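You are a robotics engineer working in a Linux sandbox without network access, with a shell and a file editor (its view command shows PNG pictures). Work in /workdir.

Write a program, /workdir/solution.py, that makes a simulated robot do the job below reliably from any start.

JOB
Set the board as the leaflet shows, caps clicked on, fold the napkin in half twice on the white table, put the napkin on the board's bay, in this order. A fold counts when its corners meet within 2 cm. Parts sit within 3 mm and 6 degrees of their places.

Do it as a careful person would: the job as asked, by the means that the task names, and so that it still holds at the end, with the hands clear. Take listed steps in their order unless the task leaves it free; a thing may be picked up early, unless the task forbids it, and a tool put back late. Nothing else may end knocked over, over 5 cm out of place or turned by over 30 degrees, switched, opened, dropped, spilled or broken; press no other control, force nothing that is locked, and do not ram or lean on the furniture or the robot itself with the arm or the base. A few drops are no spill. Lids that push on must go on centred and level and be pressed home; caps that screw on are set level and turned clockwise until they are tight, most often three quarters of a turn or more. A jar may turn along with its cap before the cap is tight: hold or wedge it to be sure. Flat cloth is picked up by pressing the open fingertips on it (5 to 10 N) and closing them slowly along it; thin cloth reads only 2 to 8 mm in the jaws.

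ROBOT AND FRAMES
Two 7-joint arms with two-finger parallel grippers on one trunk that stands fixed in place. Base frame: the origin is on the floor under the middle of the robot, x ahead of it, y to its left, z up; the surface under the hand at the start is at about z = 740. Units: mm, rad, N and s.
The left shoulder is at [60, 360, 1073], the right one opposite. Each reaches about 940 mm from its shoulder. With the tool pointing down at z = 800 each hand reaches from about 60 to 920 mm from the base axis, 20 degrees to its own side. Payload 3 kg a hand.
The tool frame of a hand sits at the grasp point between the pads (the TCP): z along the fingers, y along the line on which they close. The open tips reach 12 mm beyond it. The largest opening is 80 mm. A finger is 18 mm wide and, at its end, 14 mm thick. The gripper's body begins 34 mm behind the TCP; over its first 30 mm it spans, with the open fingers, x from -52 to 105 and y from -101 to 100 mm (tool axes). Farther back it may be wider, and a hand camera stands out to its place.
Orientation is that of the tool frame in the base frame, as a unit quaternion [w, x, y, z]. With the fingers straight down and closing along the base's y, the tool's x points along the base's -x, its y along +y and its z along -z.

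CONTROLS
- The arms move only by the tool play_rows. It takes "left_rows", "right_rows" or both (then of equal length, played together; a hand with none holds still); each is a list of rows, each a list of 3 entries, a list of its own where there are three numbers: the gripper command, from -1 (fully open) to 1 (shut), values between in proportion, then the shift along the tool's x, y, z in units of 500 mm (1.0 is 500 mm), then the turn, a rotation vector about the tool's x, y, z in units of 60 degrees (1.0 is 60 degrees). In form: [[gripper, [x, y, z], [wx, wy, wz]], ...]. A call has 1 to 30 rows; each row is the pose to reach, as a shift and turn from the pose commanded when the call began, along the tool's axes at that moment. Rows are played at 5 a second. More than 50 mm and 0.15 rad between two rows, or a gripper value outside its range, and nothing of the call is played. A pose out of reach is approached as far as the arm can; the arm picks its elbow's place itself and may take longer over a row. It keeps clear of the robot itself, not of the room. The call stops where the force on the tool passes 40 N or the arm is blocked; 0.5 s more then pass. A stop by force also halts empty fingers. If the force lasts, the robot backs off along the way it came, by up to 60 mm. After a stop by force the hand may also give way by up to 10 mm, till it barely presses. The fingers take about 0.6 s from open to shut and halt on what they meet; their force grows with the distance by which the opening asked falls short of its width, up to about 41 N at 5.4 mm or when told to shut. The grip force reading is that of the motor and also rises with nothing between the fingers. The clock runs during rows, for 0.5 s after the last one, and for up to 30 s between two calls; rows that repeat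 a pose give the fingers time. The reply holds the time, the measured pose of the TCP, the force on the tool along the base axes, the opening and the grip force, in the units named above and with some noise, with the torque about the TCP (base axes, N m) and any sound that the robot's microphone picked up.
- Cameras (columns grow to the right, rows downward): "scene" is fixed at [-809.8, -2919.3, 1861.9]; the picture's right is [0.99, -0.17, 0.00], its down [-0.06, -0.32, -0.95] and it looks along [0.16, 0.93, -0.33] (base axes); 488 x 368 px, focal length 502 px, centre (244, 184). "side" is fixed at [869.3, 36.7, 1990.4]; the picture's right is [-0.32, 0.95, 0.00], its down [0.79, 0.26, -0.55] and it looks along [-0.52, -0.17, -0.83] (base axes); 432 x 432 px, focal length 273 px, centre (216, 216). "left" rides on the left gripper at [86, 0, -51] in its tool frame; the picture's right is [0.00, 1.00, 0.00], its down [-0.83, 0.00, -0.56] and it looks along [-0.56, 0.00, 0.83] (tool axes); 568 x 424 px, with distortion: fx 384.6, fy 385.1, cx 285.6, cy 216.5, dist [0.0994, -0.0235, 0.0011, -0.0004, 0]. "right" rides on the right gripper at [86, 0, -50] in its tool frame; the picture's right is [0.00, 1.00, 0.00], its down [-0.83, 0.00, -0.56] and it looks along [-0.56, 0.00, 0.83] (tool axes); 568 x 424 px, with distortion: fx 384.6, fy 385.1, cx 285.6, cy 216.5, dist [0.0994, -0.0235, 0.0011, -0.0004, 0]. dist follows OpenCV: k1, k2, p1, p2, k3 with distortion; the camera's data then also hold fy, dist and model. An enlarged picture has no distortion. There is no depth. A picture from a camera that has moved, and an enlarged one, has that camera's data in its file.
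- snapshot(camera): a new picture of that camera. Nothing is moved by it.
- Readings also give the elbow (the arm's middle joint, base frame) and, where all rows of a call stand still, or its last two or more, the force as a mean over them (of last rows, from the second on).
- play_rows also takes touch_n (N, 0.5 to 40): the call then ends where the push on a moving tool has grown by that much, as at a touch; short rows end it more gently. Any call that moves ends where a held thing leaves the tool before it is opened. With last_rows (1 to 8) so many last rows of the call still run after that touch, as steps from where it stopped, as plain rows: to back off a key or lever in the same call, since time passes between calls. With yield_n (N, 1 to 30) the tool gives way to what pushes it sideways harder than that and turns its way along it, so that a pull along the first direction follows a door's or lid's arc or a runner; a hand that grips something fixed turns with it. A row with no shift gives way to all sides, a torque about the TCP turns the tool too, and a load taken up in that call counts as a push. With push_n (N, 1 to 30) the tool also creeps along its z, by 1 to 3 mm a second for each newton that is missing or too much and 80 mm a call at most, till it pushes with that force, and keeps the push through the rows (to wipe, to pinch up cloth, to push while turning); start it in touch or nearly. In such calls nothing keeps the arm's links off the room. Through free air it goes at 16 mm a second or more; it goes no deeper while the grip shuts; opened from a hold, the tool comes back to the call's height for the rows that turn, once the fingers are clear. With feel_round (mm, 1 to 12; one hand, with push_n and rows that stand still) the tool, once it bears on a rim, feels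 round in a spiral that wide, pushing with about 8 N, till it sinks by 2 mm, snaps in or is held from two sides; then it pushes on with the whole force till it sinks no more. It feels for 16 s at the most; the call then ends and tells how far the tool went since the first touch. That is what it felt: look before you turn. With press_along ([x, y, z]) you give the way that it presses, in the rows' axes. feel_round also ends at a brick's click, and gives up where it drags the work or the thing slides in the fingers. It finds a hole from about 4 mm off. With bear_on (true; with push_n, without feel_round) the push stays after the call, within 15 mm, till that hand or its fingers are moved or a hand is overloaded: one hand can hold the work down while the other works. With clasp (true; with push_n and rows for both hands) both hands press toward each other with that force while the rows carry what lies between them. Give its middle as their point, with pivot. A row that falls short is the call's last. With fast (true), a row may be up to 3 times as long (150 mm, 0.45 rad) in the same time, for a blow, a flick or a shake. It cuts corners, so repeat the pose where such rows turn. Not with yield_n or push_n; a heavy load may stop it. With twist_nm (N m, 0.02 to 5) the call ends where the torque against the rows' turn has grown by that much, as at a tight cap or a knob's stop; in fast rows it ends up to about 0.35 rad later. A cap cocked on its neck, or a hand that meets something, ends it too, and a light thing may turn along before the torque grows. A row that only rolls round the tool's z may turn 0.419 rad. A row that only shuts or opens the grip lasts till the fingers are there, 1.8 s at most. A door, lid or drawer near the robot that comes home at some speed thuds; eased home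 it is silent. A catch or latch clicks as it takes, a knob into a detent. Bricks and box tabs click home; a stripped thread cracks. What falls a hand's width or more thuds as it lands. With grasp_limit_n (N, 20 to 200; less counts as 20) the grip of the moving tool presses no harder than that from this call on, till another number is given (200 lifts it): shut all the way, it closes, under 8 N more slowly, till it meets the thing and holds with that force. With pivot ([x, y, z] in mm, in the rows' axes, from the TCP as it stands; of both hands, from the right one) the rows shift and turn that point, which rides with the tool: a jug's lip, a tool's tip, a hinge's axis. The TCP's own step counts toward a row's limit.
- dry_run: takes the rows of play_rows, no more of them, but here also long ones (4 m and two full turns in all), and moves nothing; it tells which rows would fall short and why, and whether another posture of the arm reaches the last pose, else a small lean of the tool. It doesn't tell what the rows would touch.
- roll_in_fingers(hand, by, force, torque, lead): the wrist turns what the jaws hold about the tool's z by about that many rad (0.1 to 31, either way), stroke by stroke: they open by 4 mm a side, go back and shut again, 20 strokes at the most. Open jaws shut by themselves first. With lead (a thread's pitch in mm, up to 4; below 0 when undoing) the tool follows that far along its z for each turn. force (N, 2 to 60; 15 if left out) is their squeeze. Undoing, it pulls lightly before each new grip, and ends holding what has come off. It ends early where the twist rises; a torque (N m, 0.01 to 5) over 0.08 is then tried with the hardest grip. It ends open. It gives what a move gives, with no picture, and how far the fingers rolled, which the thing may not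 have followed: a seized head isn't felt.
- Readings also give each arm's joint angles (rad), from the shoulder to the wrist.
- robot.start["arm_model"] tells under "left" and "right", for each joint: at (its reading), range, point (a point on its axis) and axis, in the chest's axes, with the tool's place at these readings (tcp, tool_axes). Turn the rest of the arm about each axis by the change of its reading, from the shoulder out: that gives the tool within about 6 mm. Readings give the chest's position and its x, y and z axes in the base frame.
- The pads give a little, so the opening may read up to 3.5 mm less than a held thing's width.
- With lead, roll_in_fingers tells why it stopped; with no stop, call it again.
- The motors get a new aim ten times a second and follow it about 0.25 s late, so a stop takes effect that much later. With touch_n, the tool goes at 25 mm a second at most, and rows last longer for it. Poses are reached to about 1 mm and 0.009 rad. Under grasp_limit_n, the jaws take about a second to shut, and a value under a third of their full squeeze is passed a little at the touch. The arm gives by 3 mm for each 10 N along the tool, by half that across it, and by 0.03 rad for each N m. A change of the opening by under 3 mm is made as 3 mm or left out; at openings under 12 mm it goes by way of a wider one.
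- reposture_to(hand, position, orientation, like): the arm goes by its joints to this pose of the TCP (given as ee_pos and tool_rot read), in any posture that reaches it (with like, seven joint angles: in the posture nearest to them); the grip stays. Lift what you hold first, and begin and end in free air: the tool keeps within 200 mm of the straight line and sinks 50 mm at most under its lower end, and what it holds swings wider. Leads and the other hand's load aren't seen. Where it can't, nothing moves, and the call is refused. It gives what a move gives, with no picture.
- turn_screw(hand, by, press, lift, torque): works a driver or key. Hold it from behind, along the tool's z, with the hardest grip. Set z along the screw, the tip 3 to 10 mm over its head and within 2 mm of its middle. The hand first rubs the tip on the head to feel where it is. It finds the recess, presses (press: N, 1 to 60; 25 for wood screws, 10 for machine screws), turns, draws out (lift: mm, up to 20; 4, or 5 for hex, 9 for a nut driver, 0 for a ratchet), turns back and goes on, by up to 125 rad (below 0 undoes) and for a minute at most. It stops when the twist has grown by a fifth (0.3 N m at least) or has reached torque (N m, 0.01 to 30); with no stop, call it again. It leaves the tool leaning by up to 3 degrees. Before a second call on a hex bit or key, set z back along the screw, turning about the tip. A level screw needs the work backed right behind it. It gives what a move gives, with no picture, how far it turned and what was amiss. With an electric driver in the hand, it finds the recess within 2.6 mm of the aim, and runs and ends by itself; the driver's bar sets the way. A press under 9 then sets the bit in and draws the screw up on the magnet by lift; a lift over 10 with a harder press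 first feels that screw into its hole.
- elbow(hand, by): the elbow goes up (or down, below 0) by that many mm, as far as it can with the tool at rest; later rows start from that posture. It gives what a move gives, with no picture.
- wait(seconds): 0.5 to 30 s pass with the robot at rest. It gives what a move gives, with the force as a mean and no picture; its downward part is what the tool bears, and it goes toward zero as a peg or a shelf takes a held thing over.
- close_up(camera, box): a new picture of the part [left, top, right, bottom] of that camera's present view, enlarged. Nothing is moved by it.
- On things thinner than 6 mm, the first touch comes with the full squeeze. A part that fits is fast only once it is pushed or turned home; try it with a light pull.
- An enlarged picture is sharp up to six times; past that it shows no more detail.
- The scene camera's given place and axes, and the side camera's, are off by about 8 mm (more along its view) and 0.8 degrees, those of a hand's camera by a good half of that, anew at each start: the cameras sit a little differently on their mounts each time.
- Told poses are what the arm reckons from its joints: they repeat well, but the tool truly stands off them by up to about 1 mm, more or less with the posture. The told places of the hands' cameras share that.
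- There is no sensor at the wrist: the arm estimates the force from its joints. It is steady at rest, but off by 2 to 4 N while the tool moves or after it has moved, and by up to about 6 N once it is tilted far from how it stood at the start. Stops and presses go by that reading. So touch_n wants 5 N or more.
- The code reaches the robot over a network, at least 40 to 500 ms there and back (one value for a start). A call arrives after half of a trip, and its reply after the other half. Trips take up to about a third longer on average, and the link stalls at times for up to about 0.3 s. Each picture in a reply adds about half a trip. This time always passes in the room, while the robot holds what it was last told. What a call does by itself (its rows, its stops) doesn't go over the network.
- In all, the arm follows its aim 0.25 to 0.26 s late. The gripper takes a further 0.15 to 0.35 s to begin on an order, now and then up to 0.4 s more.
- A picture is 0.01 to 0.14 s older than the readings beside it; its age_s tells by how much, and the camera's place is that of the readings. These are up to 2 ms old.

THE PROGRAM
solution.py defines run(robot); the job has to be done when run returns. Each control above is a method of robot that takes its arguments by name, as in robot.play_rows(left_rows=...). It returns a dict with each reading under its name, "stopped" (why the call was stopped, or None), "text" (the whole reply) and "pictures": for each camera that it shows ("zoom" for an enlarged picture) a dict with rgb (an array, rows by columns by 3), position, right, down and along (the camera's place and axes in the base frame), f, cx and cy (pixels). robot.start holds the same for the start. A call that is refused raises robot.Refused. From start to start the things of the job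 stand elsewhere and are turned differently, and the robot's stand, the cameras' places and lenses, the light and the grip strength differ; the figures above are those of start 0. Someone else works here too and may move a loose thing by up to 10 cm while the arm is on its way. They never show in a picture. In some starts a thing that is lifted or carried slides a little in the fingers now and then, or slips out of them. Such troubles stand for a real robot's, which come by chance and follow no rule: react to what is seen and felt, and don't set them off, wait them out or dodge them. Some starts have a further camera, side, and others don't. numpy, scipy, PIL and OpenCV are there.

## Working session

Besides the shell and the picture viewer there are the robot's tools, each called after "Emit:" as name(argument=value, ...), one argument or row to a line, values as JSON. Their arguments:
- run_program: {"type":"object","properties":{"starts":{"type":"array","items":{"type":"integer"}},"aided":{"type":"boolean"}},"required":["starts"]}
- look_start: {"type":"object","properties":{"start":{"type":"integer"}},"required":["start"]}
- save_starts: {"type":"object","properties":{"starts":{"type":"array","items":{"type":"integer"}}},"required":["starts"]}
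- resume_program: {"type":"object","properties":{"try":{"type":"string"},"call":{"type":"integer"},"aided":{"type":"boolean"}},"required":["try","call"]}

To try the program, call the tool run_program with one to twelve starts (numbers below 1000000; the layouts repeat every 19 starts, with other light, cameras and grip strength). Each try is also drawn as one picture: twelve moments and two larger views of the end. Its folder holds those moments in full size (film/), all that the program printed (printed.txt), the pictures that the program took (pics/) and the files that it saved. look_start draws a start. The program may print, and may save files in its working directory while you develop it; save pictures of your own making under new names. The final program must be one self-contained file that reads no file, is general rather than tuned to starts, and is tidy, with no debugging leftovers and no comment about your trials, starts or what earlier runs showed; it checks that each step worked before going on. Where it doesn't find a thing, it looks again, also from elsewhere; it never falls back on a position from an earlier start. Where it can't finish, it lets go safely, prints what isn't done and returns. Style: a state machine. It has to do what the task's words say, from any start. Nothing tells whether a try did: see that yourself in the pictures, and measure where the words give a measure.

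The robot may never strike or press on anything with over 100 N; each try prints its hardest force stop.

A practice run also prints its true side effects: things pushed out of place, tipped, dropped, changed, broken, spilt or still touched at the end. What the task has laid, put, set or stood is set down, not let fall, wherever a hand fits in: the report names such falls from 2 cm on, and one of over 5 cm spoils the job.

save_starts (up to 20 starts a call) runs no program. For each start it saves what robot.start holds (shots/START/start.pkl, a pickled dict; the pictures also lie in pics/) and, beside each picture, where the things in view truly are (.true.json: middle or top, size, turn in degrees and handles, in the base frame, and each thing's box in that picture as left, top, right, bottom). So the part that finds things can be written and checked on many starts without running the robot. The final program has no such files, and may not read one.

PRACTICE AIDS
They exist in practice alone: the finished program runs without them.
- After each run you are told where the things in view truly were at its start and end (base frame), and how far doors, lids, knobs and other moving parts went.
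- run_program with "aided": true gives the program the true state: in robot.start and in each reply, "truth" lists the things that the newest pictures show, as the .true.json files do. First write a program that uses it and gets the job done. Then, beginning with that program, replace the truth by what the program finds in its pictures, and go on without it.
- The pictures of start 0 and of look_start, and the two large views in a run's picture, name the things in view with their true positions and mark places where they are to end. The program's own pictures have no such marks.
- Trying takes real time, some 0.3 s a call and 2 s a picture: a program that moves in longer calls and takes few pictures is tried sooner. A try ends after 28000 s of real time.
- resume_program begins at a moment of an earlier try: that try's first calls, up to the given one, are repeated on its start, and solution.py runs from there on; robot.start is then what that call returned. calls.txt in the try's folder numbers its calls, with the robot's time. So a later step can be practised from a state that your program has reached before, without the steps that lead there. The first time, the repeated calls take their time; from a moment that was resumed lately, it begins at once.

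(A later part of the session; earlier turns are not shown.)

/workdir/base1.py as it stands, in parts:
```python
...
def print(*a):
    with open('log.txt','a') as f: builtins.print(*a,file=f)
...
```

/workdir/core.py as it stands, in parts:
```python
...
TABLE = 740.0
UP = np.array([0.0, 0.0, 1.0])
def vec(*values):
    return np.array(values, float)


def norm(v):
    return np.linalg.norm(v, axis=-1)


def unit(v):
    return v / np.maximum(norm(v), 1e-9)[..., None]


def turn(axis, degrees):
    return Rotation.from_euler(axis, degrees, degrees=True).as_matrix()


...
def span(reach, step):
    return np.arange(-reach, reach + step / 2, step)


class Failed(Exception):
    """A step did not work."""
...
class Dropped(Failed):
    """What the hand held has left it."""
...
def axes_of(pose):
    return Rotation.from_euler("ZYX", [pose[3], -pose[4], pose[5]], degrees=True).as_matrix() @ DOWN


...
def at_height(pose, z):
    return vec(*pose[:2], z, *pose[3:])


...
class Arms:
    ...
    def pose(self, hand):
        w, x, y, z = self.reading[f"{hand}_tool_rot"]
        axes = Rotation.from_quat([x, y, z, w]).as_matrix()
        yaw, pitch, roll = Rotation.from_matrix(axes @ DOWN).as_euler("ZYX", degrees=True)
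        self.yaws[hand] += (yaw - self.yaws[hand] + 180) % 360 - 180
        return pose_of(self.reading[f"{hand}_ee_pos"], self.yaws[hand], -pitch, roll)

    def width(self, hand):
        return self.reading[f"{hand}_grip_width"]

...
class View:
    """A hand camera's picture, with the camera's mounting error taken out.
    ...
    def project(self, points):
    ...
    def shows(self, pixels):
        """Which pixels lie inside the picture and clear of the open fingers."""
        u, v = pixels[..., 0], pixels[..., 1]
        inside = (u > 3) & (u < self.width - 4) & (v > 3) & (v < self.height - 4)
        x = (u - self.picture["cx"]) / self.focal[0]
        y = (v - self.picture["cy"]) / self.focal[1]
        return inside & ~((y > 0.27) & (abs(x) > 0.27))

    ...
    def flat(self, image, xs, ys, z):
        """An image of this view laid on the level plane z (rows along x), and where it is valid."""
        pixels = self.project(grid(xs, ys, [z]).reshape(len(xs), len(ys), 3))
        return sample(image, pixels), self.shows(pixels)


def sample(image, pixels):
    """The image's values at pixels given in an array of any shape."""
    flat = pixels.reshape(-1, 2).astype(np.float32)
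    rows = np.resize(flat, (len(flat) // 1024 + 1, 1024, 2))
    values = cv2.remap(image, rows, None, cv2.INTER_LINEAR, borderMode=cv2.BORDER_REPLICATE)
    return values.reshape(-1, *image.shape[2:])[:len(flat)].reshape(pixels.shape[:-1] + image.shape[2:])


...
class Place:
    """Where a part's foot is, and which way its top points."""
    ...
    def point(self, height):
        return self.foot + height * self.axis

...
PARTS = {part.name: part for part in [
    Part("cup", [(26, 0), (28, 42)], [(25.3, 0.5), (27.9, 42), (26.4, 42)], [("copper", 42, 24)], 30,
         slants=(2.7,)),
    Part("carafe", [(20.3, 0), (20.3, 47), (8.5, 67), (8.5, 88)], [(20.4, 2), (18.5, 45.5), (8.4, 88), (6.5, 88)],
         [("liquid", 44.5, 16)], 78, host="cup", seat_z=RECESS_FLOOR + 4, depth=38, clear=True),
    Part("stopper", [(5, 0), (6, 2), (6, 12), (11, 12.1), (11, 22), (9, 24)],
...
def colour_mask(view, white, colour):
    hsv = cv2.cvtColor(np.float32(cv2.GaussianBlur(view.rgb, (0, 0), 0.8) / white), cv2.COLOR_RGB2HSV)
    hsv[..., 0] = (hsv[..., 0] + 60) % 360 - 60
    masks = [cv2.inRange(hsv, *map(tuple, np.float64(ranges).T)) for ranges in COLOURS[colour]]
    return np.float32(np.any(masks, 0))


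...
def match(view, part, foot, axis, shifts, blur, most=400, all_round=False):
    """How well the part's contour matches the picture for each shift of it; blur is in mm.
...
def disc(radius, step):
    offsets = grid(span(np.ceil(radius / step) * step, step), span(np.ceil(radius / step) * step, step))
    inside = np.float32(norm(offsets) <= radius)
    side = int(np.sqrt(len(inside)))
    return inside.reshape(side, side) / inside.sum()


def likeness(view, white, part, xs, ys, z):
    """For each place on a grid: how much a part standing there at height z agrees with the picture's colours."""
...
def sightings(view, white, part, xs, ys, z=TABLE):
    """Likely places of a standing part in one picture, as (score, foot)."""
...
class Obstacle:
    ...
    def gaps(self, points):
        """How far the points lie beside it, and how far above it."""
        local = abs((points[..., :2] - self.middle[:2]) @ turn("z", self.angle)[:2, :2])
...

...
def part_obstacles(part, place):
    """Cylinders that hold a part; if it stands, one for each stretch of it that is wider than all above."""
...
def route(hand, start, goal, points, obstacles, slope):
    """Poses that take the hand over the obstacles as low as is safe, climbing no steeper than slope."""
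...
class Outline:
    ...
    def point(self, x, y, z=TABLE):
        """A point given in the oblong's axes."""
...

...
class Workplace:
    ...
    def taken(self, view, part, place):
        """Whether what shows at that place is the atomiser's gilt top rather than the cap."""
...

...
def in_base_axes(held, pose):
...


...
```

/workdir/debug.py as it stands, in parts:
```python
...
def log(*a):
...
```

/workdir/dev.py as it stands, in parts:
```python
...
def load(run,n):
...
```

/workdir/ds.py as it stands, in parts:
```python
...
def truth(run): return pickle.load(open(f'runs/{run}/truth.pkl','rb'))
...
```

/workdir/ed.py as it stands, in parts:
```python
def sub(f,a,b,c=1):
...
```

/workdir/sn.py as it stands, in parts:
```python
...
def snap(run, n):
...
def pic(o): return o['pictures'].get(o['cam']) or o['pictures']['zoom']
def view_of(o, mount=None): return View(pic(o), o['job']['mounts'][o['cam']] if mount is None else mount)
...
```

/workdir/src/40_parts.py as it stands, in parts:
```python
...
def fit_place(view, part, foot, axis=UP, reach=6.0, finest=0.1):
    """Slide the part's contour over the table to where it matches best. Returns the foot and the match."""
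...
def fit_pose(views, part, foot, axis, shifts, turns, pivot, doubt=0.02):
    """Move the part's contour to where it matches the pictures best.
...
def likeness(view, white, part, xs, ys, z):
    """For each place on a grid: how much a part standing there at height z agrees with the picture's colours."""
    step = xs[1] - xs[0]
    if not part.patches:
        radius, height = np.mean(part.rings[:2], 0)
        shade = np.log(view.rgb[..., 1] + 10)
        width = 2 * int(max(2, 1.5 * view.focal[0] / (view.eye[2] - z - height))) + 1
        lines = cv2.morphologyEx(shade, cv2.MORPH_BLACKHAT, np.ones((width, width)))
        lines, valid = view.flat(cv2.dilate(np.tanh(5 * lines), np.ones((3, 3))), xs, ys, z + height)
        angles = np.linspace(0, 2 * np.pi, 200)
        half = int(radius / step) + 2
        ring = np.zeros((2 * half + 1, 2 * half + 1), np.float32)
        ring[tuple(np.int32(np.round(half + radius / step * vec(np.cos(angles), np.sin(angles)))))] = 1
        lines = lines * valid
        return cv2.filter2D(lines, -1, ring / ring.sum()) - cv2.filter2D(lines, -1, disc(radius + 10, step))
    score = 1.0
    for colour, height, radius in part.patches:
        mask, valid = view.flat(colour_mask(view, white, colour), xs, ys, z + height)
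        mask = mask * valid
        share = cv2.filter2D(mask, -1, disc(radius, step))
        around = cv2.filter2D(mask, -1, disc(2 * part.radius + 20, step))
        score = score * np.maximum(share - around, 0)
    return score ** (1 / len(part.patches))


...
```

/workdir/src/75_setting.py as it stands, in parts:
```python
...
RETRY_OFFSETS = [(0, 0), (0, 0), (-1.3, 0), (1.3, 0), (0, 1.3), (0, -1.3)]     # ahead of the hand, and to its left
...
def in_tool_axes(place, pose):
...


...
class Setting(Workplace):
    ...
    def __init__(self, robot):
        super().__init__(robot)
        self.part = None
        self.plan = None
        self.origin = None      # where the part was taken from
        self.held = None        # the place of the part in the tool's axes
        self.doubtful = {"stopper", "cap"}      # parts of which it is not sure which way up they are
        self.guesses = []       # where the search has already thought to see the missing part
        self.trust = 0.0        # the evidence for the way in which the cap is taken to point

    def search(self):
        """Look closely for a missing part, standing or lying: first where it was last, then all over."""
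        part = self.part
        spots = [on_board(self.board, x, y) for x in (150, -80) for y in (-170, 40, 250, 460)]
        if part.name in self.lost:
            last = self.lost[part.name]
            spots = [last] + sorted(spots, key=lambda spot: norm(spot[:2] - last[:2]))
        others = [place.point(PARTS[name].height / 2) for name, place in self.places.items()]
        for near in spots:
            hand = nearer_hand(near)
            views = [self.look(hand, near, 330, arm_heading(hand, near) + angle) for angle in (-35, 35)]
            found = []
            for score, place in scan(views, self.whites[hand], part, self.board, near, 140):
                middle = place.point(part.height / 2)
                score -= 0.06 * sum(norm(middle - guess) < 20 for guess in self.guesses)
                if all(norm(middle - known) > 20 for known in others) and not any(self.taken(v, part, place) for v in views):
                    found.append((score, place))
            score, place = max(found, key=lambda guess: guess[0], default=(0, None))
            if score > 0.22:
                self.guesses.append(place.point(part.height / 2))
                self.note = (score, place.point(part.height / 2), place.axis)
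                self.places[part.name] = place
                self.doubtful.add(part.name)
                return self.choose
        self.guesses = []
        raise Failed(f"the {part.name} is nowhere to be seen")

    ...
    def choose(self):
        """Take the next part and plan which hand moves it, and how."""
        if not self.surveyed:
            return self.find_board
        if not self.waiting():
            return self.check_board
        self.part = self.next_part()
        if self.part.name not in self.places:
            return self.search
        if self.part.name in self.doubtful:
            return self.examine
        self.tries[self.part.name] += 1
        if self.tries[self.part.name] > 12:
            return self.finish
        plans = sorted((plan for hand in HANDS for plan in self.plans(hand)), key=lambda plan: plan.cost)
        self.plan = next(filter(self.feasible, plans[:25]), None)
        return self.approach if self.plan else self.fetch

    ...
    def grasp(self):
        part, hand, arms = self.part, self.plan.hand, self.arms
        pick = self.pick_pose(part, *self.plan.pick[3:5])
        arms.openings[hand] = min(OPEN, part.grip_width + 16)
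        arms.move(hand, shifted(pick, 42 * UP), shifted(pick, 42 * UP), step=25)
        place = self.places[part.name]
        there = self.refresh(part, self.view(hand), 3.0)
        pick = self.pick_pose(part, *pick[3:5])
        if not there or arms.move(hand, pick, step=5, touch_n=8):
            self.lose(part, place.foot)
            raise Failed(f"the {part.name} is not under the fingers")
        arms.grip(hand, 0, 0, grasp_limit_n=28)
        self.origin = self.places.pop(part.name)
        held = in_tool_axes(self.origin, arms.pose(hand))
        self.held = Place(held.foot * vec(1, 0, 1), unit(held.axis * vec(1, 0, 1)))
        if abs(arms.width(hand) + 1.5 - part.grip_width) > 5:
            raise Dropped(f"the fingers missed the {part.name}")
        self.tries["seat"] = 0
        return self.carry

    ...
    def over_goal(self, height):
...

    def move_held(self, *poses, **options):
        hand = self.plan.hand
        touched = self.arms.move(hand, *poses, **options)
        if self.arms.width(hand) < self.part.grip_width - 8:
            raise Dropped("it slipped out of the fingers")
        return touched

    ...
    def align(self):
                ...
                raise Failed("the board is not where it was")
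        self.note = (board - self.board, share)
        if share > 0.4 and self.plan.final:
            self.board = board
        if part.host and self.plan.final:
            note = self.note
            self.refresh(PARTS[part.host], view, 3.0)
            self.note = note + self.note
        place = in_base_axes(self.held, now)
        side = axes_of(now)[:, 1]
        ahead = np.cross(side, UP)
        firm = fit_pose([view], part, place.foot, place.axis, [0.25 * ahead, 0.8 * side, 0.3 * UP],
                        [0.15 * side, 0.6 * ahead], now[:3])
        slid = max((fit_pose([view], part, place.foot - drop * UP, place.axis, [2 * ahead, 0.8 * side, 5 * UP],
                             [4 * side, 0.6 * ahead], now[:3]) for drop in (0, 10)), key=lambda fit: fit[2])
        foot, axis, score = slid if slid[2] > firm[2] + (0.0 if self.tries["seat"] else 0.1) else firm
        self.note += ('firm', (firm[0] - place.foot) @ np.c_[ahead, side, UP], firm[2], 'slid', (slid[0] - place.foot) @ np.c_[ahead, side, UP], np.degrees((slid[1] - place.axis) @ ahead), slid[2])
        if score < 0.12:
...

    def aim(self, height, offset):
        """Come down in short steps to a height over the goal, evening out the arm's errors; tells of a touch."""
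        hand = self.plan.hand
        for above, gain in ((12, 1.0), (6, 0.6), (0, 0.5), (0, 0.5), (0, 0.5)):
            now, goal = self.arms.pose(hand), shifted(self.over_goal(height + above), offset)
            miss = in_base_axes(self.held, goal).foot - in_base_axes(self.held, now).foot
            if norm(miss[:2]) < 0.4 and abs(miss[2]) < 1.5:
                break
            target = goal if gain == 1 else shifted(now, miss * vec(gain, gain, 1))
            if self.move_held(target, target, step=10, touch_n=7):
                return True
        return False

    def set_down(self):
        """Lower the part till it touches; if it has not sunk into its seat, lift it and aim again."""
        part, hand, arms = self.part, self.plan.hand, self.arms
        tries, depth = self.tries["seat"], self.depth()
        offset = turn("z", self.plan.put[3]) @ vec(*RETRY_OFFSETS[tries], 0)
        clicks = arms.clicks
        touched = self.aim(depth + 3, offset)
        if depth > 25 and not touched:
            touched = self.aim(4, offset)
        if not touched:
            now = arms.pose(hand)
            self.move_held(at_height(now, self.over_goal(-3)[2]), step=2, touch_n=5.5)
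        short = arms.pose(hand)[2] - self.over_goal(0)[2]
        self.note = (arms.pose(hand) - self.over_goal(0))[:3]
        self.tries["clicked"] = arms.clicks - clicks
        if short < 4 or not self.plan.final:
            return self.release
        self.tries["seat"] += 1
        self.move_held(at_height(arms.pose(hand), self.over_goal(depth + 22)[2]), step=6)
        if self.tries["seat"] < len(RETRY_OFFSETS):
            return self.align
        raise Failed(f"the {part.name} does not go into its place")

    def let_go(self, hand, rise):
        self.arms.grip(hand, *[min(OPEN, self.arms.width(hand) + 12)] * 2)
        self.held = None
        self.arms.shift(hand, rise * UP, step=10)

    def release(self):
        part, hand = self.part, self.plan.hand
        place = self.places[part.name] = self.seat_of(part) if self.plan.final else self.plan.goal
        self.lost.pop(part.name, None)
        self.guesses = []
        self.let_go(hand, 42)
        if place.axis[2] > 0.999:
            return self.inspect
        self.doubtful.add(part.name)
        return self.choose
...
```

```bash
cd /workdir && awk '/NOTE atomiser right/{f=1} f{print}' runs/041_start763/log.txt | cut -c1-230 | sed -n '10,50p'; grep -n "atomiser" all_truth.txt | sed -n '16p'; grep -E "SHOT" runs/041_start775/log.txt | sed -n '12,32p' | cut -c1-100
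```

```text
  t=606.9 [2] {'grasp_limit_n': 28} r [539.7, -228.4, 788.8] F=[-0.6, 0.8, 1.3] T=[-0.21, -0.1, 0.08] w=20.2 gf=31.0
NOTE grasp atomiser [-0.31, -0.65, 0.0] 0.43
STATE carry atomiser t=607 real=1043
  t=608.3 [3]  r [539.8, -228.3, 810.4] F=[-0.9, 0.3, -1.7] T=[-0.2, -0.12, 0.05] w=19.8 gf=30.8
  t=612.0 [15]  r [721.2, -133.5, 831.9] F=[-1.3, -0.2, -0.3] T=[0.01, -0.15, 0.1] w=19.8 gf=30.9
STATE align atomiser t=612 real=1054
  t=613.1 [2]  r [721.3, -133.5, 832.0] F=[-1.3, -0.1, -0.3] T=[0.01, -0.15, 0.09] w=19.8 gf=30.9
  SHOT 72 right align [723.0, -133.0, 807.0] tilt 0
NOTE align atomiser [0.84, 0.63, 0.03] 0.67 firm [-0.03, -0.52, 0.02] 0.41 slid [0.05, -0.21, -0.56] -1.6 0.42
STATE set_down atomiser t=613 real=1057
  t=615.5 [2] {'touch_n': 7} r [721.3, -133.5, 825.5] F=[-1.1, 0.1, 0.3] T=[-0.02, -0.13, 0.15] w=19.8 gf=31.0
  t=616.7 [2] {'touch_n': 7} r [722.3, -132.9, 819.2] F=[-1.9, -0.3, -0.2] T=[-0.06, -0.19, 0.14] w=19.8 gf=31.3
  t=618.0 [2] {'touch_n': 7} r [722.7, -132.9, 816.8] F=[-1.6, -0.8, 0.8] T=[0.02, -0.18, 0.11] w=19.8 gf=31.5 STOP stopped in row 2 (right hand): the force on the tool changed by as much as was asked; the commanded pose now lies 
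  t=619.3 [3]  r [722.5, -132.9, 831.5] F=[-1.5, 0.2, 0.4] T=[-0.08, -0.15, 0.01] w=19.8 gf=30.7
NOTE set_down atomiser [0.87, -0.09, 15.02]
STATE align atomiser t=619 real=1067
  t=620.4 [2]  r [722.4, -132.9, 831.3] F=[-1.6, 0.2, 0.4] T=[-0.08, -0.14, 0.01] w=19.8 gf=31.0
  SHOT 73 right align [724.0, -133.0, 807.0] tilt 1
NOTE align atomiser [0.0, -0.27, -0.05] 0.69 firm [-0.12, -0.08, -0.06] 0.4 slid [-0.3, 0.0, -0.71] -1.21 0.44
STATE set_down atomiser t=620 real=1070
  t=622.7 [2] {'touch_n': 7} r [722.6, -131.9, 826.7] F=[-1.6, 0.5, 0.8] T=[-0.1, -0.2, 0.11] w=19.8 gf=30.8
  t=623.9 [2] {'touch_n': 7} r [722.6, -132.0, 819.9] F=[-1.6, 1.1, 1.2] T=[-0.13, -0.19, 0.08] w=19.8 gf=31.1
  t=625.1 [2] {'touch_n': 7} r [722.8, -132.5, 816.9] F=[-1.3, 0.9, 1.3] T=[-0.15, -0.17, 0.09] w=19.8 gf=31.1 STOP stopped in row 2 (right hand): the force on the tool changed by as much as was asked; the commanded pose now lies 
  t=626.4 [3]  r [722.1, -132.7, 832.5] F=[-0.6, 0.1, -0.9] T=[-0.03, -0.16, -0.02] w=19.8 gf=30.9
NOTE set_down atomiser [0.14, -0.38, 14.43]
STATE align atomiser t=626 real=1080
  t=627.5 [2]  r [722.2, -132.7, 832.4] F=[-0.6, 0.0, -0.9] T=[-0.02, -0.16, -0.02] w=19.8 gf=31.2
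  SHOT 74 right align [723.0, -133.0, 807.0] tilt 2
NOTE align atomiser [-0.17, 0.13, 0.01] 0.66 firm [-0.02, 0.1, 0.01] 0.46 slid [-2.05, 0.33, -10.43] -0.07 0.41
STATE set_down atomiser t=628 real=1083
  t=629.9 [2] {'touch_n': 7} r [722.4, -132.7, 826.3] F=[-0.7, 0.7, 0.3] T=[-0.12, -0.21, 0.06] w=19.8 gf=31.1
  t=631.0 [2] {'touch_n': 7} r [722.0, -133.0, 820.6] F=[2.0, -0.3, 1.5] T=[-0.05, -0.28, 0.15] w=19.8 gf=31.3
  t=632.3 [2] {'touch_n': 7} r [721.7, -132.7, 816.8] F=[0.5, -0.4, 1.7] T=[-0.01, -0.2, 0.17] w=19.8 gf=31.0 STOP stopped in row 2 (right hand): the force on the tool changed by as much as was asked; the commanded pose now lies o
  t=633.6 [3]  r [721.6, -132.8, 833.1] F=[-1.0, 0.3, -0.6] T=[-0.12, -0.12, 0.14] w=19.8 gf=31.6
NOTE set_down atomiser [-0.88, -0.67, 14.35]
STATE align atomiser t=634 real=1092
  t=634.8 [2]  r [721.7, -132.7, 833.0] F=[-0.9, 0.2, -0.5] T=[-0.12, -0.11, 0.14] w=19.8 gf=31.1
  SHOT 75 right align [723.0, -133.0, 808.0] tilt 2
NOTE align atomiser [0.3, -0.08, 0.01] 0.66 firm [0.01, -0.14, 0.01] 0.45 slid [-1.61, 0.12, -10.61] -0.19 0.41
STATE set_down atomiser t=635 real=1097
  t=637.2 [2] {'touch_n': 7} r [723.7, -131.1, 825.8] F=[-1.5, 0.3, 0.5] T=[-0.15, -0.14, 0.26] w=19.8 gf=31.1
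135:    atomiser cap [844.0, 197.0, 752.0] [21.0, 21.0, 24.0] -22.0
  SHOT 12 right calibrate
  SHOT 13 right survey
  SHOT 14 right survey
  SHOT 15 right survey
  SHOT 16 left survey
  SHOT 17 left survey
  SHOT 18 left survey
  SHOT 19 left survey
  SHOT 20 left survey
  SHOT 21 left survey
  SHOT 22 left survey
  SHOT 23 right survey
  SHOT 24 right survey
  SHOT 25 right survey
  SHOT 26 right search [446.0, -314.0, 778.0] tilt 0
  SHOT 27 right search [446.0, -314.0, 778.0] tilt 0
  SHOT 28 left choose [682.0, 279.0, 761.0] tilt 0
  SHOT 29 left grasp [682.0, 279.0, 761.0] tilt 0
  SHOT 30 left align [579.0, -152.0, 797.0] tilt 0
  SHOT 31 left inspect [579.0, -150.0, 774.0] tilt 0
  SHOT 32 right choose [579.0, -150.0, 774.0] tilt 0
```

```bash
cd /workdir && cat sn.py | head -40; python sn.py 041_start763 3 0.8 72 73 74 >/dev/null; cp v/a.png v/b.png; python sn.py 041_start775 3 0.8 13 25 26; python - <<'P'
import pickle
L=pickle.load(open('/workdir/layouts.pkl','rb'))
for n in range(19):
    l=L[n]; B=l['board']['centre']
    print(n,B[:2],{k:(int(l[k]['centre'][0]-B[0]),int(l[k]['centre'][1]-B[1])) for k in ('cup','carafe','stopper','glass','dish','atomiser','cap')})
P
```

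```text
# helpers for looking at snapshots of the real program
import pickle, glob, numpy as np, cv2, sys
from core import *
np.set_printoptions(suppress=True, precision=1, linewidth=220)
def snap(run, n):
    d = glob.glob(f'runs/{run}*')[0] if '_start' not in run else f'runs/{run}'
    return pickle.load(open(f'{d}/snap{n:03d}.pkl', 'rb'))
def pic(o): return o['pictures'].get(o['cam']) or o['pictures']['zoom']
def view_of(o, mount=None): return View(pic(o), o['job']['mounts'][o['cam']] if mount is None else mount)
def dots(img, view, pts, col=(0,255,0), s=1):
    for p in view.project(pts):
        if abs(p).max() < 1e4: cv2.circle(img, (int((p[0]+.5)*s*16-8), int((p[1]+.5)*s*16-8)), 12, col, -1, cv2.LINE_AA, 4)
    return img
def canvas(view, s=1): return cv2.resize(np.uint8(view.rgb), None, fx=s, fy=s, interpolation=cv2.INTER_CUBIC)
def sheet(imgs, cols, out='v/a.png', s=1):
    h = max(i.shape[0] for i in imgs); w = max(i.shape[1] for i in imgs)
    rows = -(-len(imgs)//cols); S = np.zeros((rows*h, cols*w, 3), np.uint8)
    for k, i in enumerate(imgs): S[k//cols*h:k//cols*h+i.shape[0], k%cols*w:k%cols*w+i.shape[1]] = i
    if s != 1: S = cv2.resize(S, None, fx=s, fy=s, interpolation=cv2.INTER_AREA)
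    cv2.imwrite(out, S[..., ::-1])
def label(img, t): cv2.putText(img, str(t), (4, 18), 0, 0.6, (255, 255, 0), 2); cv2.putText(img, str(t), (4, 18), 0, 0.6, (0, 0, 0), 1); return img
if __name__ == '__main__':
    run, cols, s = sys.argv[1], int(sys.argv[2]), float(sys.argv[3])
    sheet([label(pic(snap(run, int(n)))['rgb'].copy(), n) for n in sys.argv[4:]], cols, s=s)
0 [515.0, -160.0] {'cup': (137, 157), 'carafe': (262, -179), 'stopper': (250, 339), 'glass': (160, 382), 'dish': (-64, -151), 'atomiser': (-131, -170), 'cap': (206, -30)}
1 [565.0, -110.0] {'cup': (197, 162), 'carafe': (209, -80), 'stopper': (207, 349), 'glass': (144, 389), 'dish': (3, -149), 'atomiser': (216, -144), 'cap': (39, 154)}
2 [565.0, -210.0] {'cup': (213, 184), 'carafe': (210, -102), 'stopper': (197, 11), 'glass': (220, 344), 'dish': (142, -204), 'atomiser': (61, -177), 'cap': (67, 139)}
3 [665.0, -60.0] {'cup': (170, 163), 'carafe': (182, -154), 'stopper': (51, 267), 'glass': (190, 465), 'dish': (-33, -153), 'atomiser': (-124, -168), 'cap': (201, -71)}
4 [615.0, -110.0] {'cup': (218, 243), 'carafe': (-121, -146), 'stopper': (54, 241), 'glass': (179, 490), 'dish': (62, -223), 'atomiser': (-175, -195), 'cap': (2, 224)}
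5 [565.0, -160.0] {'cup': (204, 159), 'carafe': (212, 61), 'stopper': (162, 449), 'glass': (252, 331), 'dish': (-18, -173), 'atomiser': (-127, -195), 'cap': (217, 322)}
6 [565.0, -210.0] {'cup': (166, 164), 'carafe': (149, -164), 'stopper': (172, 394), 'glass': (249, 444), 'dish': (-92, -177), 'atomiser': (-4, -195), 'cap': (233, 223)}
7 [465.0, -210.0] {'cup': (215, 218), 'carafe': (168, -173), 'stopper': (66, 420), 'glass': (251, 380), 'dish': (-40, -178), 'atomiser': (91, -165), 'cap': (123, 375)}
8 [615.0, -160.0] {'cup': (152, 164), 'carafe': (-47, -152), 'stopper': (56, 169), 'glass': (58, 442), 'dish': (275, -170), 'atomiser': (15, -164), 'cap': (229, 357)}
9 [615.0, -110.0] {'cup': (208, 168), 'carafe': (80, -153), 'stopper': (229, 280), 'glass': (168, 378), 'dish': (167, -158), 'atomiser': (-166, -140), 'cap': (46, 301)}
10 [615.0, -160.0] {'cup': (157, 156), 'carafe': (88, -183), 'stopper': (205, 215), 'glass': (162, 425), 'dish': (-56, -216), 'atomiser': (164, -154), 'cap': (15, 136)}
11 [515.0, -160.0] {'cup': (159, 159), 'carafe': (227, -199), 'stopper': (20, 269), 'glass': (118, 459), 'dish': (-8, -175), 'atomiser': (132, -144), 'cap': (211, -26)}
12 [565.0, -10.0] {'cup': (74, 464), 'carafe': (217, -102), 'stopper': (46, 312), 'glass': (248, 390), 'dish': (85, -174), 'atomiser': (-78, -169), 'cap': (56, 199)}
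13 [565.0, -210.0] {'cup': (216, 113), 'carafe': (82, -170), 'stopper': (233, 220), 'glass': (186, 440), 'dish': (156, -159), 'atomiser': (-92, -184), 'cap': (32, 229)}
14 [565.0, -110.0] {'cup': (111, 510), 'carafe': (166, -163), 'stopper': (178, 164), 'glass': (237, 389), 'dish': (25, -166), 'atomiser': (-52, -189), 'cap': (43, 221)}
15 [615.0, -160.0] {'cup': (67, 439), 'carafe': (174, -169), 'stopper': (142, 166), 'glass': (190, 374), 'dish': (16, -154), 'atomiser': (-169, -154), 'cap': (92, 246)}
16 [465.0, -160.0] {'cup': (122, 153), 'carafe': (153, -173), 'stopper': (15, 268), 'glass': (231, 359), 'dish': (19, -161), 'atomiser': (-157, -196), 'cap': (65, 364)}
17 [515.0, -210.0] {'cup': (131, 504), 'carafe': (-82, -152), 'stopper': (126, 381), 'glass': (243, 299), 'dish': (-156, -158), 'atomiser': (193, -209), 'cap': (127, 428)}
18 [615.0, -60.0] {'cup': (135, 169), 'carafe': (70, -151), 'stopper': (52, 131), 'glass': (142, 432), 'dish': (-91, -198), 'atomiser': (215, -164), 'cap': (222, 321)}
```

View /workdir/v/b.png

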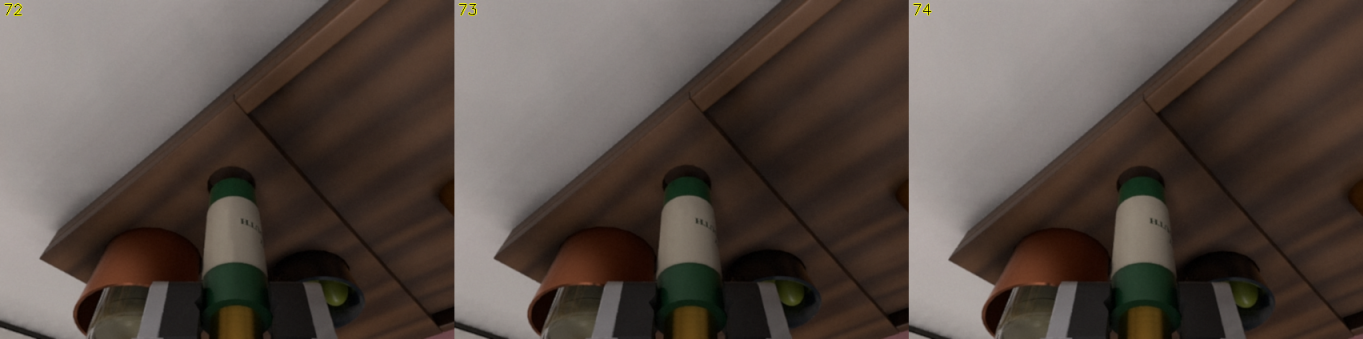

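View /workdir/v/a.png

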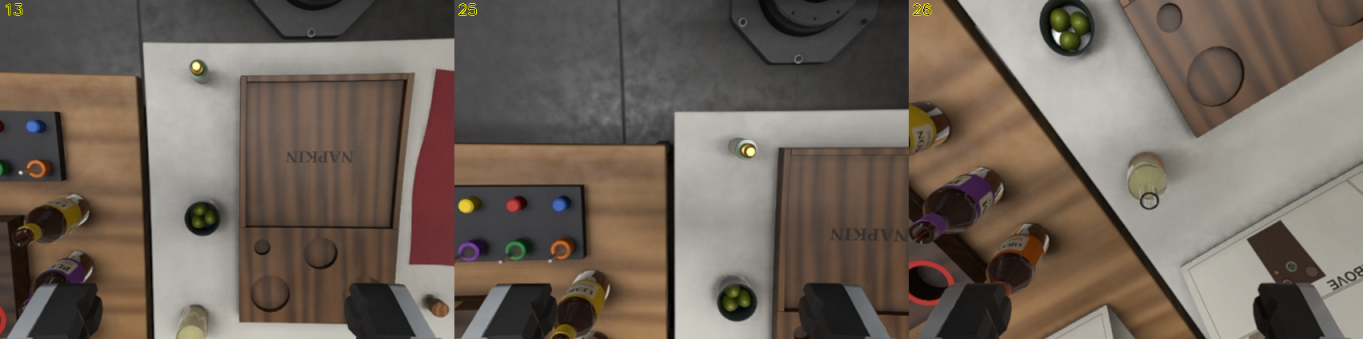

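```bash
cd /workdir && cat > t20.py <<'P'
# collect align snapshots with true slide
from sn import *
import re
FULL = {'cup': 'copper cup', 'carafe': 'small carafe', 'stopper': 'carafe stopper', 'glass': 'small martini glass', 'dish': 'olive dish', 'atomiser': 'vermouth atomiser', 'cap': 'atomiser cap'}
data=[]
for d in sorted(glob.glob('runs/03[3-9]_*')+glob.glob('runs/04*')):
    try: log=open(d+'/log.txt').read()
    except: continue
    for m in re.finditer(r'SHOT (\d+) (\w+) align',log):
        o=pickle.load(open(f'{d}/snap{int(m[1]):03d}.pkl','rb')); j=o['job']
        t={t['name']:t for t in o.get('truth',[])}.get(FULL[j['part']])
        if not t or not j['held']: continue
        now=j['poses'][o['cam']]; place=in_base_axes(Place(*j['held']),now); part=PARTS[j['part']]
        miss=vec(*t['centre'])-place.point(part.height/2)
        data.append(dict(run=d[5:],n=int(m[1]),part=j['part'],pic=pic(o),mount=j['mounts'][o['cam']],now=now,place=(place.foot,place.axis),miss=miss,tilt=t.get('tilt'),board=j['board'],w=o['state'][o['cam']+'_grip_width'],gf=o['state'][o['cam']+'_gripper_force']))
pickle.dump(data,open('align.pkl','wb')); print(len(data))
for e in data:
    if abs(e['miss'][2])>2.2 or (e['tilt'] and e['tilt']>3 and e['place'][1][2]>.999): print(e['run'],e['n'],e['part'],e['miss'],e['tilt'],e['now'][3:5],e['place'][1])
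P
python t20.py
```

```text
372
035_start577 46 cap [ 2.2  0.2 -1.1] 84 [ 9.6 -0.1] [ 0. -0.  1.]
035_start577 47 cap [ 2.2  0.1 -0.8] 84 [9.1 0. ] [-0. -0.  1.]
035_start577 48 cap [ 3.9 -0.4  5.3] 80 [9.5 4.3] [ 0. -0.  1.]
035_start586 32 carafe [ 0.5 -0.2 -2.4] 1 [14.7 -0.1] [-0.  0.  1.]
037_start653 29 stopper [-0.5  0.1 -2.4] 0 [9.5 0. ] [-0. -0.  1.]
037_start653 53 cap [ 0.9  0.1 -3.5] 179 [-49.  55.] [-0. -0.  1.]
037_start653 59 cap [ 0.2  0.4 -1.2] 177 [-164.2  -64.7] [0. 0. 1.]
037_start653 60 cap [ 0.4  0.5 -1.4] 178 [-164.1  -65.2] [-0.  0.  1.]
037_start653 61 cap [-1.  -0.3  5.4] 177 [-164.2  -64.7] [-0. -0.  1.]
037_start653 62 cap [-1.7  0.5  5.7] 177 [-163.9  -64.2] [0. 0. 1.]
037_start653 87 cap [ 1.6  0.4 -1.5] 180 [ 9.5 49.9] [0. 0. 1.]
037_start653 88 cap [1.7 1.2 0.3] 177 [ 8.7 52.4] [-0. -0.  1.]
037_start653 89 cap [ 1.2  0.9 -0.2] 178 [ 9.7 51.6] [-0.  0.  1.]
037_start653 90 cap [ 1.4  0.4 -0.5] 178 [ 9.  51.2] [ 0. -0.  1.]
037_start653 91 cap [ 1.4  0.6 -0.4] 178 [ 9.2 51.8] [-0. -0.  1.]
037_start653 92 cap [1.6 0.7 0.2] 178 [ 9.9 51.4] [0. 0. 1.]
037_start653 97 cap [ 0.1  0.6 -1.9] 178 [-45.2  54.6] [ 0. -0.  1.]
037_start653 98 cap [-0.   0.2 -1.2] 178 [-46.   55.3] [-0.  0.  1.]
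037_start653 99 cap [-0.7  0.1 -1. ] 177 [-45.7  54.2] [0. 0. 1.]
037_start653 100 cap [-1.2  0.6 -1.5] 177 [-45.8  53.9] [-0. -0.  1.]
037_start653 101 cap [-1.2  0.6 -1.4] 177 [-45.1  54.1] [0. 0. 1.]
037_start653 126 cap [-1.9  0.3 -0.1] 180 [9.2 0. ] [-0. -0.  1.]
037_start653 127 cap [-1.9 -0.5 -0.5] 179 [ 9.6 -0.3] [0. 0. 1.]
037_start653 128 cap [-0.9 -0.2 -0.1] 178 [9.2 1.1] [ 0. -0.  1.]
037_start653 129 cap [-1.9 -0.7  0.5] 178 [9.2 1.8] [-0.  0.  1.]
037_start653 130 cap [-2.  -0.3  0.5] 178 [9.8 1.8] [-0.  0.  1.]
037_start653 131 cap [-2.   0.   0.1] 178 [9.2 1.8] [-0.  0.  1.]
037_start653 132 cap [-2.   1.5 -0.1] 178 [-45.5   1.7] [0. 0. 1.]
037_start653 136 cap [-1.7 -0.3 -0.1] 180 [ 9.4 -0.1] [0. 0. 1.]
037_start653 137 cap [-1.2  0.1  0.2] 179 [9.4 0.4] [-0.  0.  1.]
037_start653 138 cap [-2.9 -0.5  0.2] 178 [9.4 1.5] [0. 0. 1.]
037_start653 139 cap [-3.6 -0.9  1.4] 176 [9.4 3.3] [-0.  0.  1.]
037_start653 140 cap [-4.1 -0.9  1.6] 176 [9.4 3.3] [ 0. -0.  1.]
037_start653 141 cap [-3.6 -0.6 -0.8] 177 [9.4 3.3] [ 0. -0.  1.]
037_start653 142 cap [-1.9  2.4  1.3] 177 [-45.8   3.4] [-0.  0.  1.]
037_start653 146 cap [-2.1  0.   0.9] 180 [9.3 0. ] [-0. -0.  1.]
037_start653 147 cap [-2.7 -0.7  0.9] 177 [9.3 2.5] [0. 0. 1.]
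037_start653 148 cap [-2.6 -0.7  1. ] 177 [9.3 3.1] [-0. -0.  1.]
037_start653 149 cap [-4.1 -0.5  1.2] 176 [9.3 3.4] [0. 0. 1.]
037_start653 150 cap [-4.2 -1.3  2.1] 176 [9.3 3.6] [0. 0. 1.]
037_start653 151 cap [-4.4 -0.7  1.1] 176 [9.9 4.2] [-0. -0.  1.]
037_start653 152 cap [-3.6  2.7  1.7] 176 [-45.4   3.6] [ 0. -0.  1.]
037_start662 32 carafe [ 0.5  0.1 -2.2] 0 [14.4 -0.1] [0. 0. 1.]
037_start662 52 dish [0.1 1.5 0.8] 4 [8.6 0. ] [ 0. -0.  1.]
040_start763 32 cup [-21.9  -1.4  -2.5] 62 [-2.1  0.2] [-0.  0.  1.]
040_start763 33 cup [-22.1  -0.8  -2.2] 62 [-1.9  0.1] [-0. -0.  1.]
040_start770 50 dish [0.4 0.4 0.7] 4 [ 8. -0.] [0. 0. 1.]
040_start770 51 dish [-1.1  0.9  1.1] 4 [8.3 1.4] [-0. -0.  1.]
040_start770 52 dish [-1.6  0.7  1.7] 5 [8.8 2.6] [ 0. -0.  1.]
040_start770 53 dish [-3.1  0.7  1.1] 5 [7.9 4.1] [-0. -0.  1.]
040_start770 54 dish [-2.5  1.1  1.3] 5 [8.4 5.1] [ 0. -0.  1.]
040_start770 55 dish [-2.3  1.   0.6] 5 [8.4 6.3] [ 0. -0.  1.]
040_start772 43 glass [ -1.6   0.9 -12.2] 1 [-25.8  -0.2] [0. 0. 1.]
040_start772 44 glass [-1.   0.4 -9.2] 1 [ 1.6 -0.7] [0. 0. 1.]
041_start760 42 stopper [-0.7 -0.5 -2.8] 0 [13.6  0.4] [-0. -0.  1.]
041_start763 72 atomiser [  1.8   0.6 -14.7] 0 [48.9  0.3] [ 0. -0.  1.]
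041_start763 73 atomiser [  1.5   0.3 -14. ] 1 [48.9  0.2] [-0.  0.  1.]
041_start763 74 atomiser [  1.6   1.1 -14.4] 2 [48.9 -0.9] [-0.  0.  1.]
041_start763 75 atomiser [  2.2   1.  -14. ] 2 [48.9 -0.7] [-0.  0.  1.]
041_start763 76 atomiser [  2.    0.6 -14. ] 3 [48.9 -1. ] [-0.  0.  1.]
041_start763 77 atomiser [  1.5   1.3 -13.7] 3 [48.8 -0.9] [-0.  0.  1.]
041_start763 78 atomiser [  2.3   0.3 -13.3] 3 [15.6 -0.9] [-0.  0.  1.]
041_start766 31 stopper [-0.1 -0.2 -4. ] 0 [-44.7   0. ] [0. 0. 1.]
041_start768 29 carafe [-0.9  0.9 -2.6] 0 [11.4  0. ] [ 0. -0.  1.]
041_start772 28 cup [ -0.9   0.8 -18.5] 0 [-34.7   0.1] [-0.  0.  1.]
```

```bash
cd /workdir && cat > t21.py <<'P'
from sn import *
data=pickle.load(open('align.pkl','rb'))
sel=[e for e in data if (e['run'],e['n']) in [('040_start772',43),('040_start772',44),('041_start763',72),('041_start763',74),('041_start763',77),('041_start772',28),('041_start766',31),('041_start760',47),('041_start760',42),('041_start768',29),('041_start775',49),('041_start763',79)]]
import random; random.seed(1)
ok=[e for e in data if e['run'].startswith('041') and abs(e['miss'][2])<2 and not e['tilt']]
for p in PARTS: sel+=random.sample([e for e in ok if e['part']==p],2)
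for e in sel:
    v=View(e['pic'],e['mount']); part=PARTS[e['part']]; foot,axis=e['place']; now=e['now']
    side=axes_of(now)[:,1]; ahead=np.cross(side,UP); out=[]
    for drop in range(-1,21):
        sh=np.array([a*ahead+s*side+z*UP for a in span(1.5,.5) for s in span(1,.33) for z in (-.33,0,.33)])
        out.append(match(v,part,foot-drop*UP,axis,sh,0.3).max())
    print(e['run'][-3:],e['n'],'%-8s'%e['part'],'%5.1f'%-e['miss'][2],' '.join('%2d'%(100*s) for s in out))
P
python t21.py
```

```text
772 43 glass     12.2 10 10 10 11 10 10 10 10  9 10 14 23 37 34 33 33 27 19 15 15 14 13
772 44 glass      9.2  4  4  5  5  5  7  9 12 18 24 33 34 33 28 22 16 14 14 12 13 13 11
760 42 stopper    2.8 19 27 37 38 37 34 20 13 14 14 14 14 13 14 14 13 12 13 13 12 10  9
760 47 glass      0.1 26 34 34 30 25 18 15 15 15 15 15 15 17 18 19 19 19 18 18 17 16 16
763 72 atomiser  14.7 39 39 38 38 37 32 28 25 26 27 28 32 33 40 40 38 36 33 29 24 27 30
763 74 atomiser  14.4 44 44 41 38 35 32 28 26 28 30 30 39 43 41 38 35 33 28 27 30 29 26
763 77 atomiser  13.7 44 43 41 37 35 33 28 26 28 29 30 37 40 38 36 34 30 29 27 27 26 26
766 31 stopper    4.0 13 14 22 31 32 37 37 14  8  8  8  8  9 13 13 14 13 10 11 10 10  9
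768 29 carafe     2.6 28 28 32 34 35 35 35 31 25 20 17 16 15 16 15 14 15 15 15 14 14 13
772 28 cup       18.5 10 10 10 10 10 10 10 10 10 10 12 12 13 15 15 16 19 33 45 65 64 53
775 49 glass     -0.6 23 23 23 20 16 15 14 11  9 10 11 11 11 14 18 20 19 19 19 19 17 16
763 34 cup       -0.2 18 21 21 12 12 11 11 13 12 13 12 13 12 10 10  9 10  9  9  8  8  8
773 28 cup        0.1 31 31 28 22 10  8  8  8  7  8  8  8  8  8  9  8  9  9  9  9  9  9
773 32 carafe     0.8 28 28 30 33 29 24 20 18 18 18 18 16 15 15 13 11 11 11 11 11 11 12
760 32 carafe     0.5 35 37 40 40 38 35 28 22 18 17 17 17 17 16 16 15 14 13 13 14 15 14
764 38 stopper   -1.0 46 45 29 17 18 15 17 17 17 18 12 12 12 13 14 14 13 12  9  9 11 11
761 43 stopper    0.3 24 27 23 13 13 11  9  8  9  9 12 15 13 18 18 14 10 11 11 10 14 14
775 49 glass     -0.6 23 23 23 20 16 15 14 11  9 10 11 11 11 14 18 20 19 19 19 19 17 16
776 43 glass     -0.8 32 32 32 26 19 15 14 14 15 19 21 20 20 21 22 21 20 19 19 18 18 18
772 53 dish       0.4 38 36 37 29 19 19 17 16 15 14 15 15 13 12 10 10  9 10  9 11 12 14
771 40 dish      -0.1 39 37 36 38 24 17 18 15 15 14 14 14 13 10  9 11 10 10 10 11 10 11
773 55 atomiser  -0.0 29 30 31 30 29 23 18 17 15 14 14 16 20 20 20 21 22 22 20 17 17 16
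763 85 atomiser   0.6 42 42 42 39 33 31 25 25 23 19 20 25 25 24 27 27 26 23 20 20 20 22
761 66 cap       -0.6 25 25 25 25 19 17 21 23 23 25 25 25 23 20 19 18 17 17 17 16 14 15
764 60 cap       -0.7 50 50 43 27 24 17 19 20 21 23 22 23 23 21 17 16 14 14 14 12 12 11
```

```bash
cd /workdir && cat > t22.py <<'P'
from sn import *
run=sys.argv[1]; name=sys.argv[2]; truth=vec(*map(float,sys.argv[3:5]),TABLE)
for n in range(13,26):
    o=snap(run,n); j=o['job']
    if j['state']!='survey': continue
    v=view_of(o); B=j['board']; w=j['whites'][o['cam']]; part=PARTS[name]
    if not v.shows(v.project(truth)): continue
    xs,ys=B[0]+np.arange(-230,400,1.5),B[1]+np.arange(-300,640,1.5)
    L=likeness(v,w,part,xs,ys,TABLE); i,k=np.argmin(abs(xs-truth[0])),np.argmin(abs(ys-truth[1]))
    print(n,L[i-4:i+5,k-4:k+5].max(),[(round(s,2),f[:2]) for s,f in sightings(v,w,part,xs,ys)])
    for c,h,r in part.patches:
        m,_=v.flat(colour_mask(v,w,c),xs,ys,TABLE+h); print('   ',c,cv2.filter2D(m,-1,disc(r,1.5))[i-4:i+5,k-4:k+5].max())
    p=np.int32(v.project(truth+60*UP)); crop=v.rgb[p[1]-15:p[1]+15,p[0]-15:p[0]+15]
    hsv=cv2.cvtColor(np.float32(cv2.GaussianBlur(crop,(0,0),.8)/w),cv2.COLOR_RGB2HSV)
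    print(np.int32(hsv[15,4:27]*[1,100,100]).T)
P
python t22.py 041_start775 atomiser 446 -314
```

```text
13 0.15824866 [(0.07, array([ 445.8, -315.2]))]
    gold 0.8499349
    green 0.032055486
[[ 68  48  45  47  51  56  61  63  63  61  58  53  48  45  43  43  45  51  74 116 140 145 153]
 [ 10  29  42  42  34  27  25  25  26  27  28  33  47  64  63  56  56  53  33  17  17  11   5]
 [ 73  67  73  88 109 128 137 140 141 139 133 117  89  70  75  83  68  45  38  43  46  52  66]]
25 0.095060915 []
    gold 0.9824219
    green 0.009993727
[[120  82  59  51  49  50  51  49  47  47  51  57  61  63  64  64  64  64  63  61  58  57  62]
 [ 12  23  41  49  42  35  34  42  61  61  42  31  27  27  27  27  27  27  26  26  27  22   9]
 [ 62  50  44  63  97 124 120  87  57  57  85 117 136 142 143 143 143 143 139 124  95  75  80]]
```

```bash
cd /workdir && cp -r src src_v5 && python - <<'P'
from ed import sub
f='75_setting.py'
sub(f,'''        self.held = None        # the place of the part in the tool's axes
''','''        self.gripped = None     # the place of the part in the tool's axes as it was taken
        self.held = None        # the same as it is now
''')
sub(f,'''        others = [place.point(PARTS[name].height / 2) for name, place in self.places.items()]
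        for near in spots:''','''        others = [obstacle for name, place in self.places.items() for obstacle in part_obstacles(PARTS[name], place)]
        for near in spots:''')
sub(f,'''                if all(norm(middle - known) > 20 for known in others) and not any(self.taken(v, part, place) for v in views):
                    found.append((score, place))''','''                free = all(obstacle.gaps(middle)[0] > 5 for obstacle in others)
                if free and not any(self.taken(view, part, place) for view in views):
                    found.append((score, place))''')
sub(f,'''                self.doubtful.add(part.name)
                return self.choose
        self.guesses = []''','''                return self.examine
        self.guesses = []''')
sub(f,'''        self.held = Place(held.foot * vec(1, 0, 1), unit(held.axis * vec(1, 0, 1)))
        if abs(arms.width(hand) + 1.5 - part.grip_width) > 5:
            raise Dropped(f"the fingers missed the {part.name}")
        self.tries["seat"] = 0
        return self.carry''','''        self.held = self.gripped = Place(held.foot * vec(1, 0, 1), unit(held.axis * vec(1, 0, 1)))
        if abs(arms.width(hand) + 1.5 - part.grip_width) > 5:
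            raise Dropped(f"the fingers missed the {part.name}")
        return self.carry''')
sub(f,'''        hand = self.plan.hand
        way = route(hand, self.arms.pose(hand), self.over_goal(self.depth() + 22)''','''        hand, self.tries["seat"] = self.plan.hand, 0
        way = route(hand, self.arms.pose(hand), self.over_goal(self.depth() + 22)''')
s=open('src/'+f).read()
a=s.index('        place = in_base_axes(self.held, now)\n        side = axes_of(now)'); b=s.index('    def aim(self')
s=s[:a]+'''        self.measure_hold(view, now)
        return self.set_down

    def measure_hold(self, view, now):
        """Find how far the part has slid down in the fingers, then how it is shifted and turned in them."""
        part, place = self.part, in_base_axes(self.gripped, now)
        drop = np.argmax([fit_place(view, part, place.foot - drop * UP, place.axis, 1.5, 0.25)[1] - 0.05 * (drop > 0)
                          for drop in range(24)])
        side, foot = axes_of(now)[:, 1], place.foot - drop * UP
        ahead = np.cross(side, UP)
        firm, loose = (fit_pose([view], part, foot, place.axis, [along * ahead, 0.8 * side, along * UP],
                                [swing * side, 0.6 * ahead], now[:3]) for along, swing in ((0.25, 0.15), (2, 4)))
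        margin = 0.0 if drop > 4 or self.tries["seat"] % 2 else 0.12
        foot, axis, score = loose if loose[2] > firm[2] + margin else firm
        self.note += ('drop', drop, 'firm', (firm[0] - place.foot) @ np.c_[ahead, side, UP], firm[2], 'loose', (loose[0] - place.foot) @ np.c_[ahead, side, UP], np.degrees((loose[1] - place.axis) @ ahead), loose[2])
        if score < 0.12:
            raise Failed(f"the {part.name} has turned in the fingers")
        self.held = in_tool_axes(Place(foot, axis), now)

'''+s[b:]
a=s.index('    def set_down(self'); b=s.index('    def let_go(self')
s=s[:a]+'''    def set_down(self):
        """Lower the part till it touches; if it has not sunk into its seat, lift it and aim again."""
        part, hand, arms = self.part, self.plan.hand, self.arms
        tries, depth = self.tries["seat"], self.depth()
        offset = turn("z", self.plan.put[3]) @ vec(*RETRY_OFFSETS[tries], 0)
        clicks = arms.clicks
        touched = self.aim(depth + 3, offset)
        if depth > 25 and not touched:
            touched = self.aim(4, offset)
        if not touched:
            now = arms.pose(hand)
            slide = max(0.0, (in_base_axes(self.gripped, now).foot - in_base_axes(self.held, now).foot)[2])
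            self.move_held(at_height(now, self.over_goal(-3 - slide)[2]), step=2, touch_n=5.5)
        self.note = ((arms.pose(hand) - self.over_goal(0))[:3],)
        self.tries["clicked"] = arms.clicks - clicks
        if not self.plan.final or self.has_sunk():
            return self.release
        self.tries["seat"] += 1
        self.move_held(at_height(arms.pose(hand), self.over_goal(depth + 22)[2]), step=6)
        if self.tries["seat"] < len(RETRY_OFFSETS):
            return self.align
        raise Failed(f"the {part.name} does not go into its place")

    def has_sunk(self):
        """Whether the part has touched down in its seat. If the hand is too high, it is on the rim or has slid."""
        part, hand = self.part, self.plan.hand
        now = self.arms.pose(hand)
        short = in_base_axes(self.gripped, now).foot[2] - part.seat_z
        if short < 5:
            return True
        view, place = self.view(hand), in_base_axes(self.held, now)
        inside, on_rim, *elsewhere = (fit_place(view, part, vec(*place.foot[:2], part.seat_z + z), place.axis, 2.4)[1]
                                      for z in (0, min(part.depth, short), *np.arange(short, 4, -2)))
        self.note += ('short', short, inside, on_rim, elsewhere)
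        return inside > max(on_rim + 0.04, 0.85 * max(elsewhere), 0.2)

'''+s[b:]
open('src/'+f,'w').write(s)
sub('40_parts.py','''    score = 1.0
    for colour, height, radius in part.patches:''','''    score = 1.0
    for (colour, height, radius), least in zip(part.patches, (0, 0.1)):''')
sub('40_parts.py','score = score * np.maximum(share - around, 0)','score = score * np.maximum(share - around, least)')
P
grep -h -A1 "dry" runs/04[01]_*/log.txt | grep dry | sed 's/[0-9.]\+ mm and [0-9.]\+ rad//; s/row [0-9, ]*//g' | sort | uniq -c | sort -rn | head -20
```

```text
     60   dry right hand would fall short: (: joint 5, 6 at its end (1 is at the shoulder); short by ; another posture of the arm reaches the last pose)
     59   dry left hand would fall short: (: joint 1 at its end (1 is at the shoulder); short by ; another posture of the arm reaches the last pose)
     25   dry right hand would fall short: (: the arm is stretched; short by ; another posture of the arm reaches the last pose)
      4   dry left hand would fall short: (: joint 1, 7 at its end (1 is at the shoulder); short by ; another posture of the arm reaches the last pose)
      1   dry left hand would fall short: (: joint 7 at its end (1 is at the shoulder); short by ; another posture of the arm reaches the last pose)
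```

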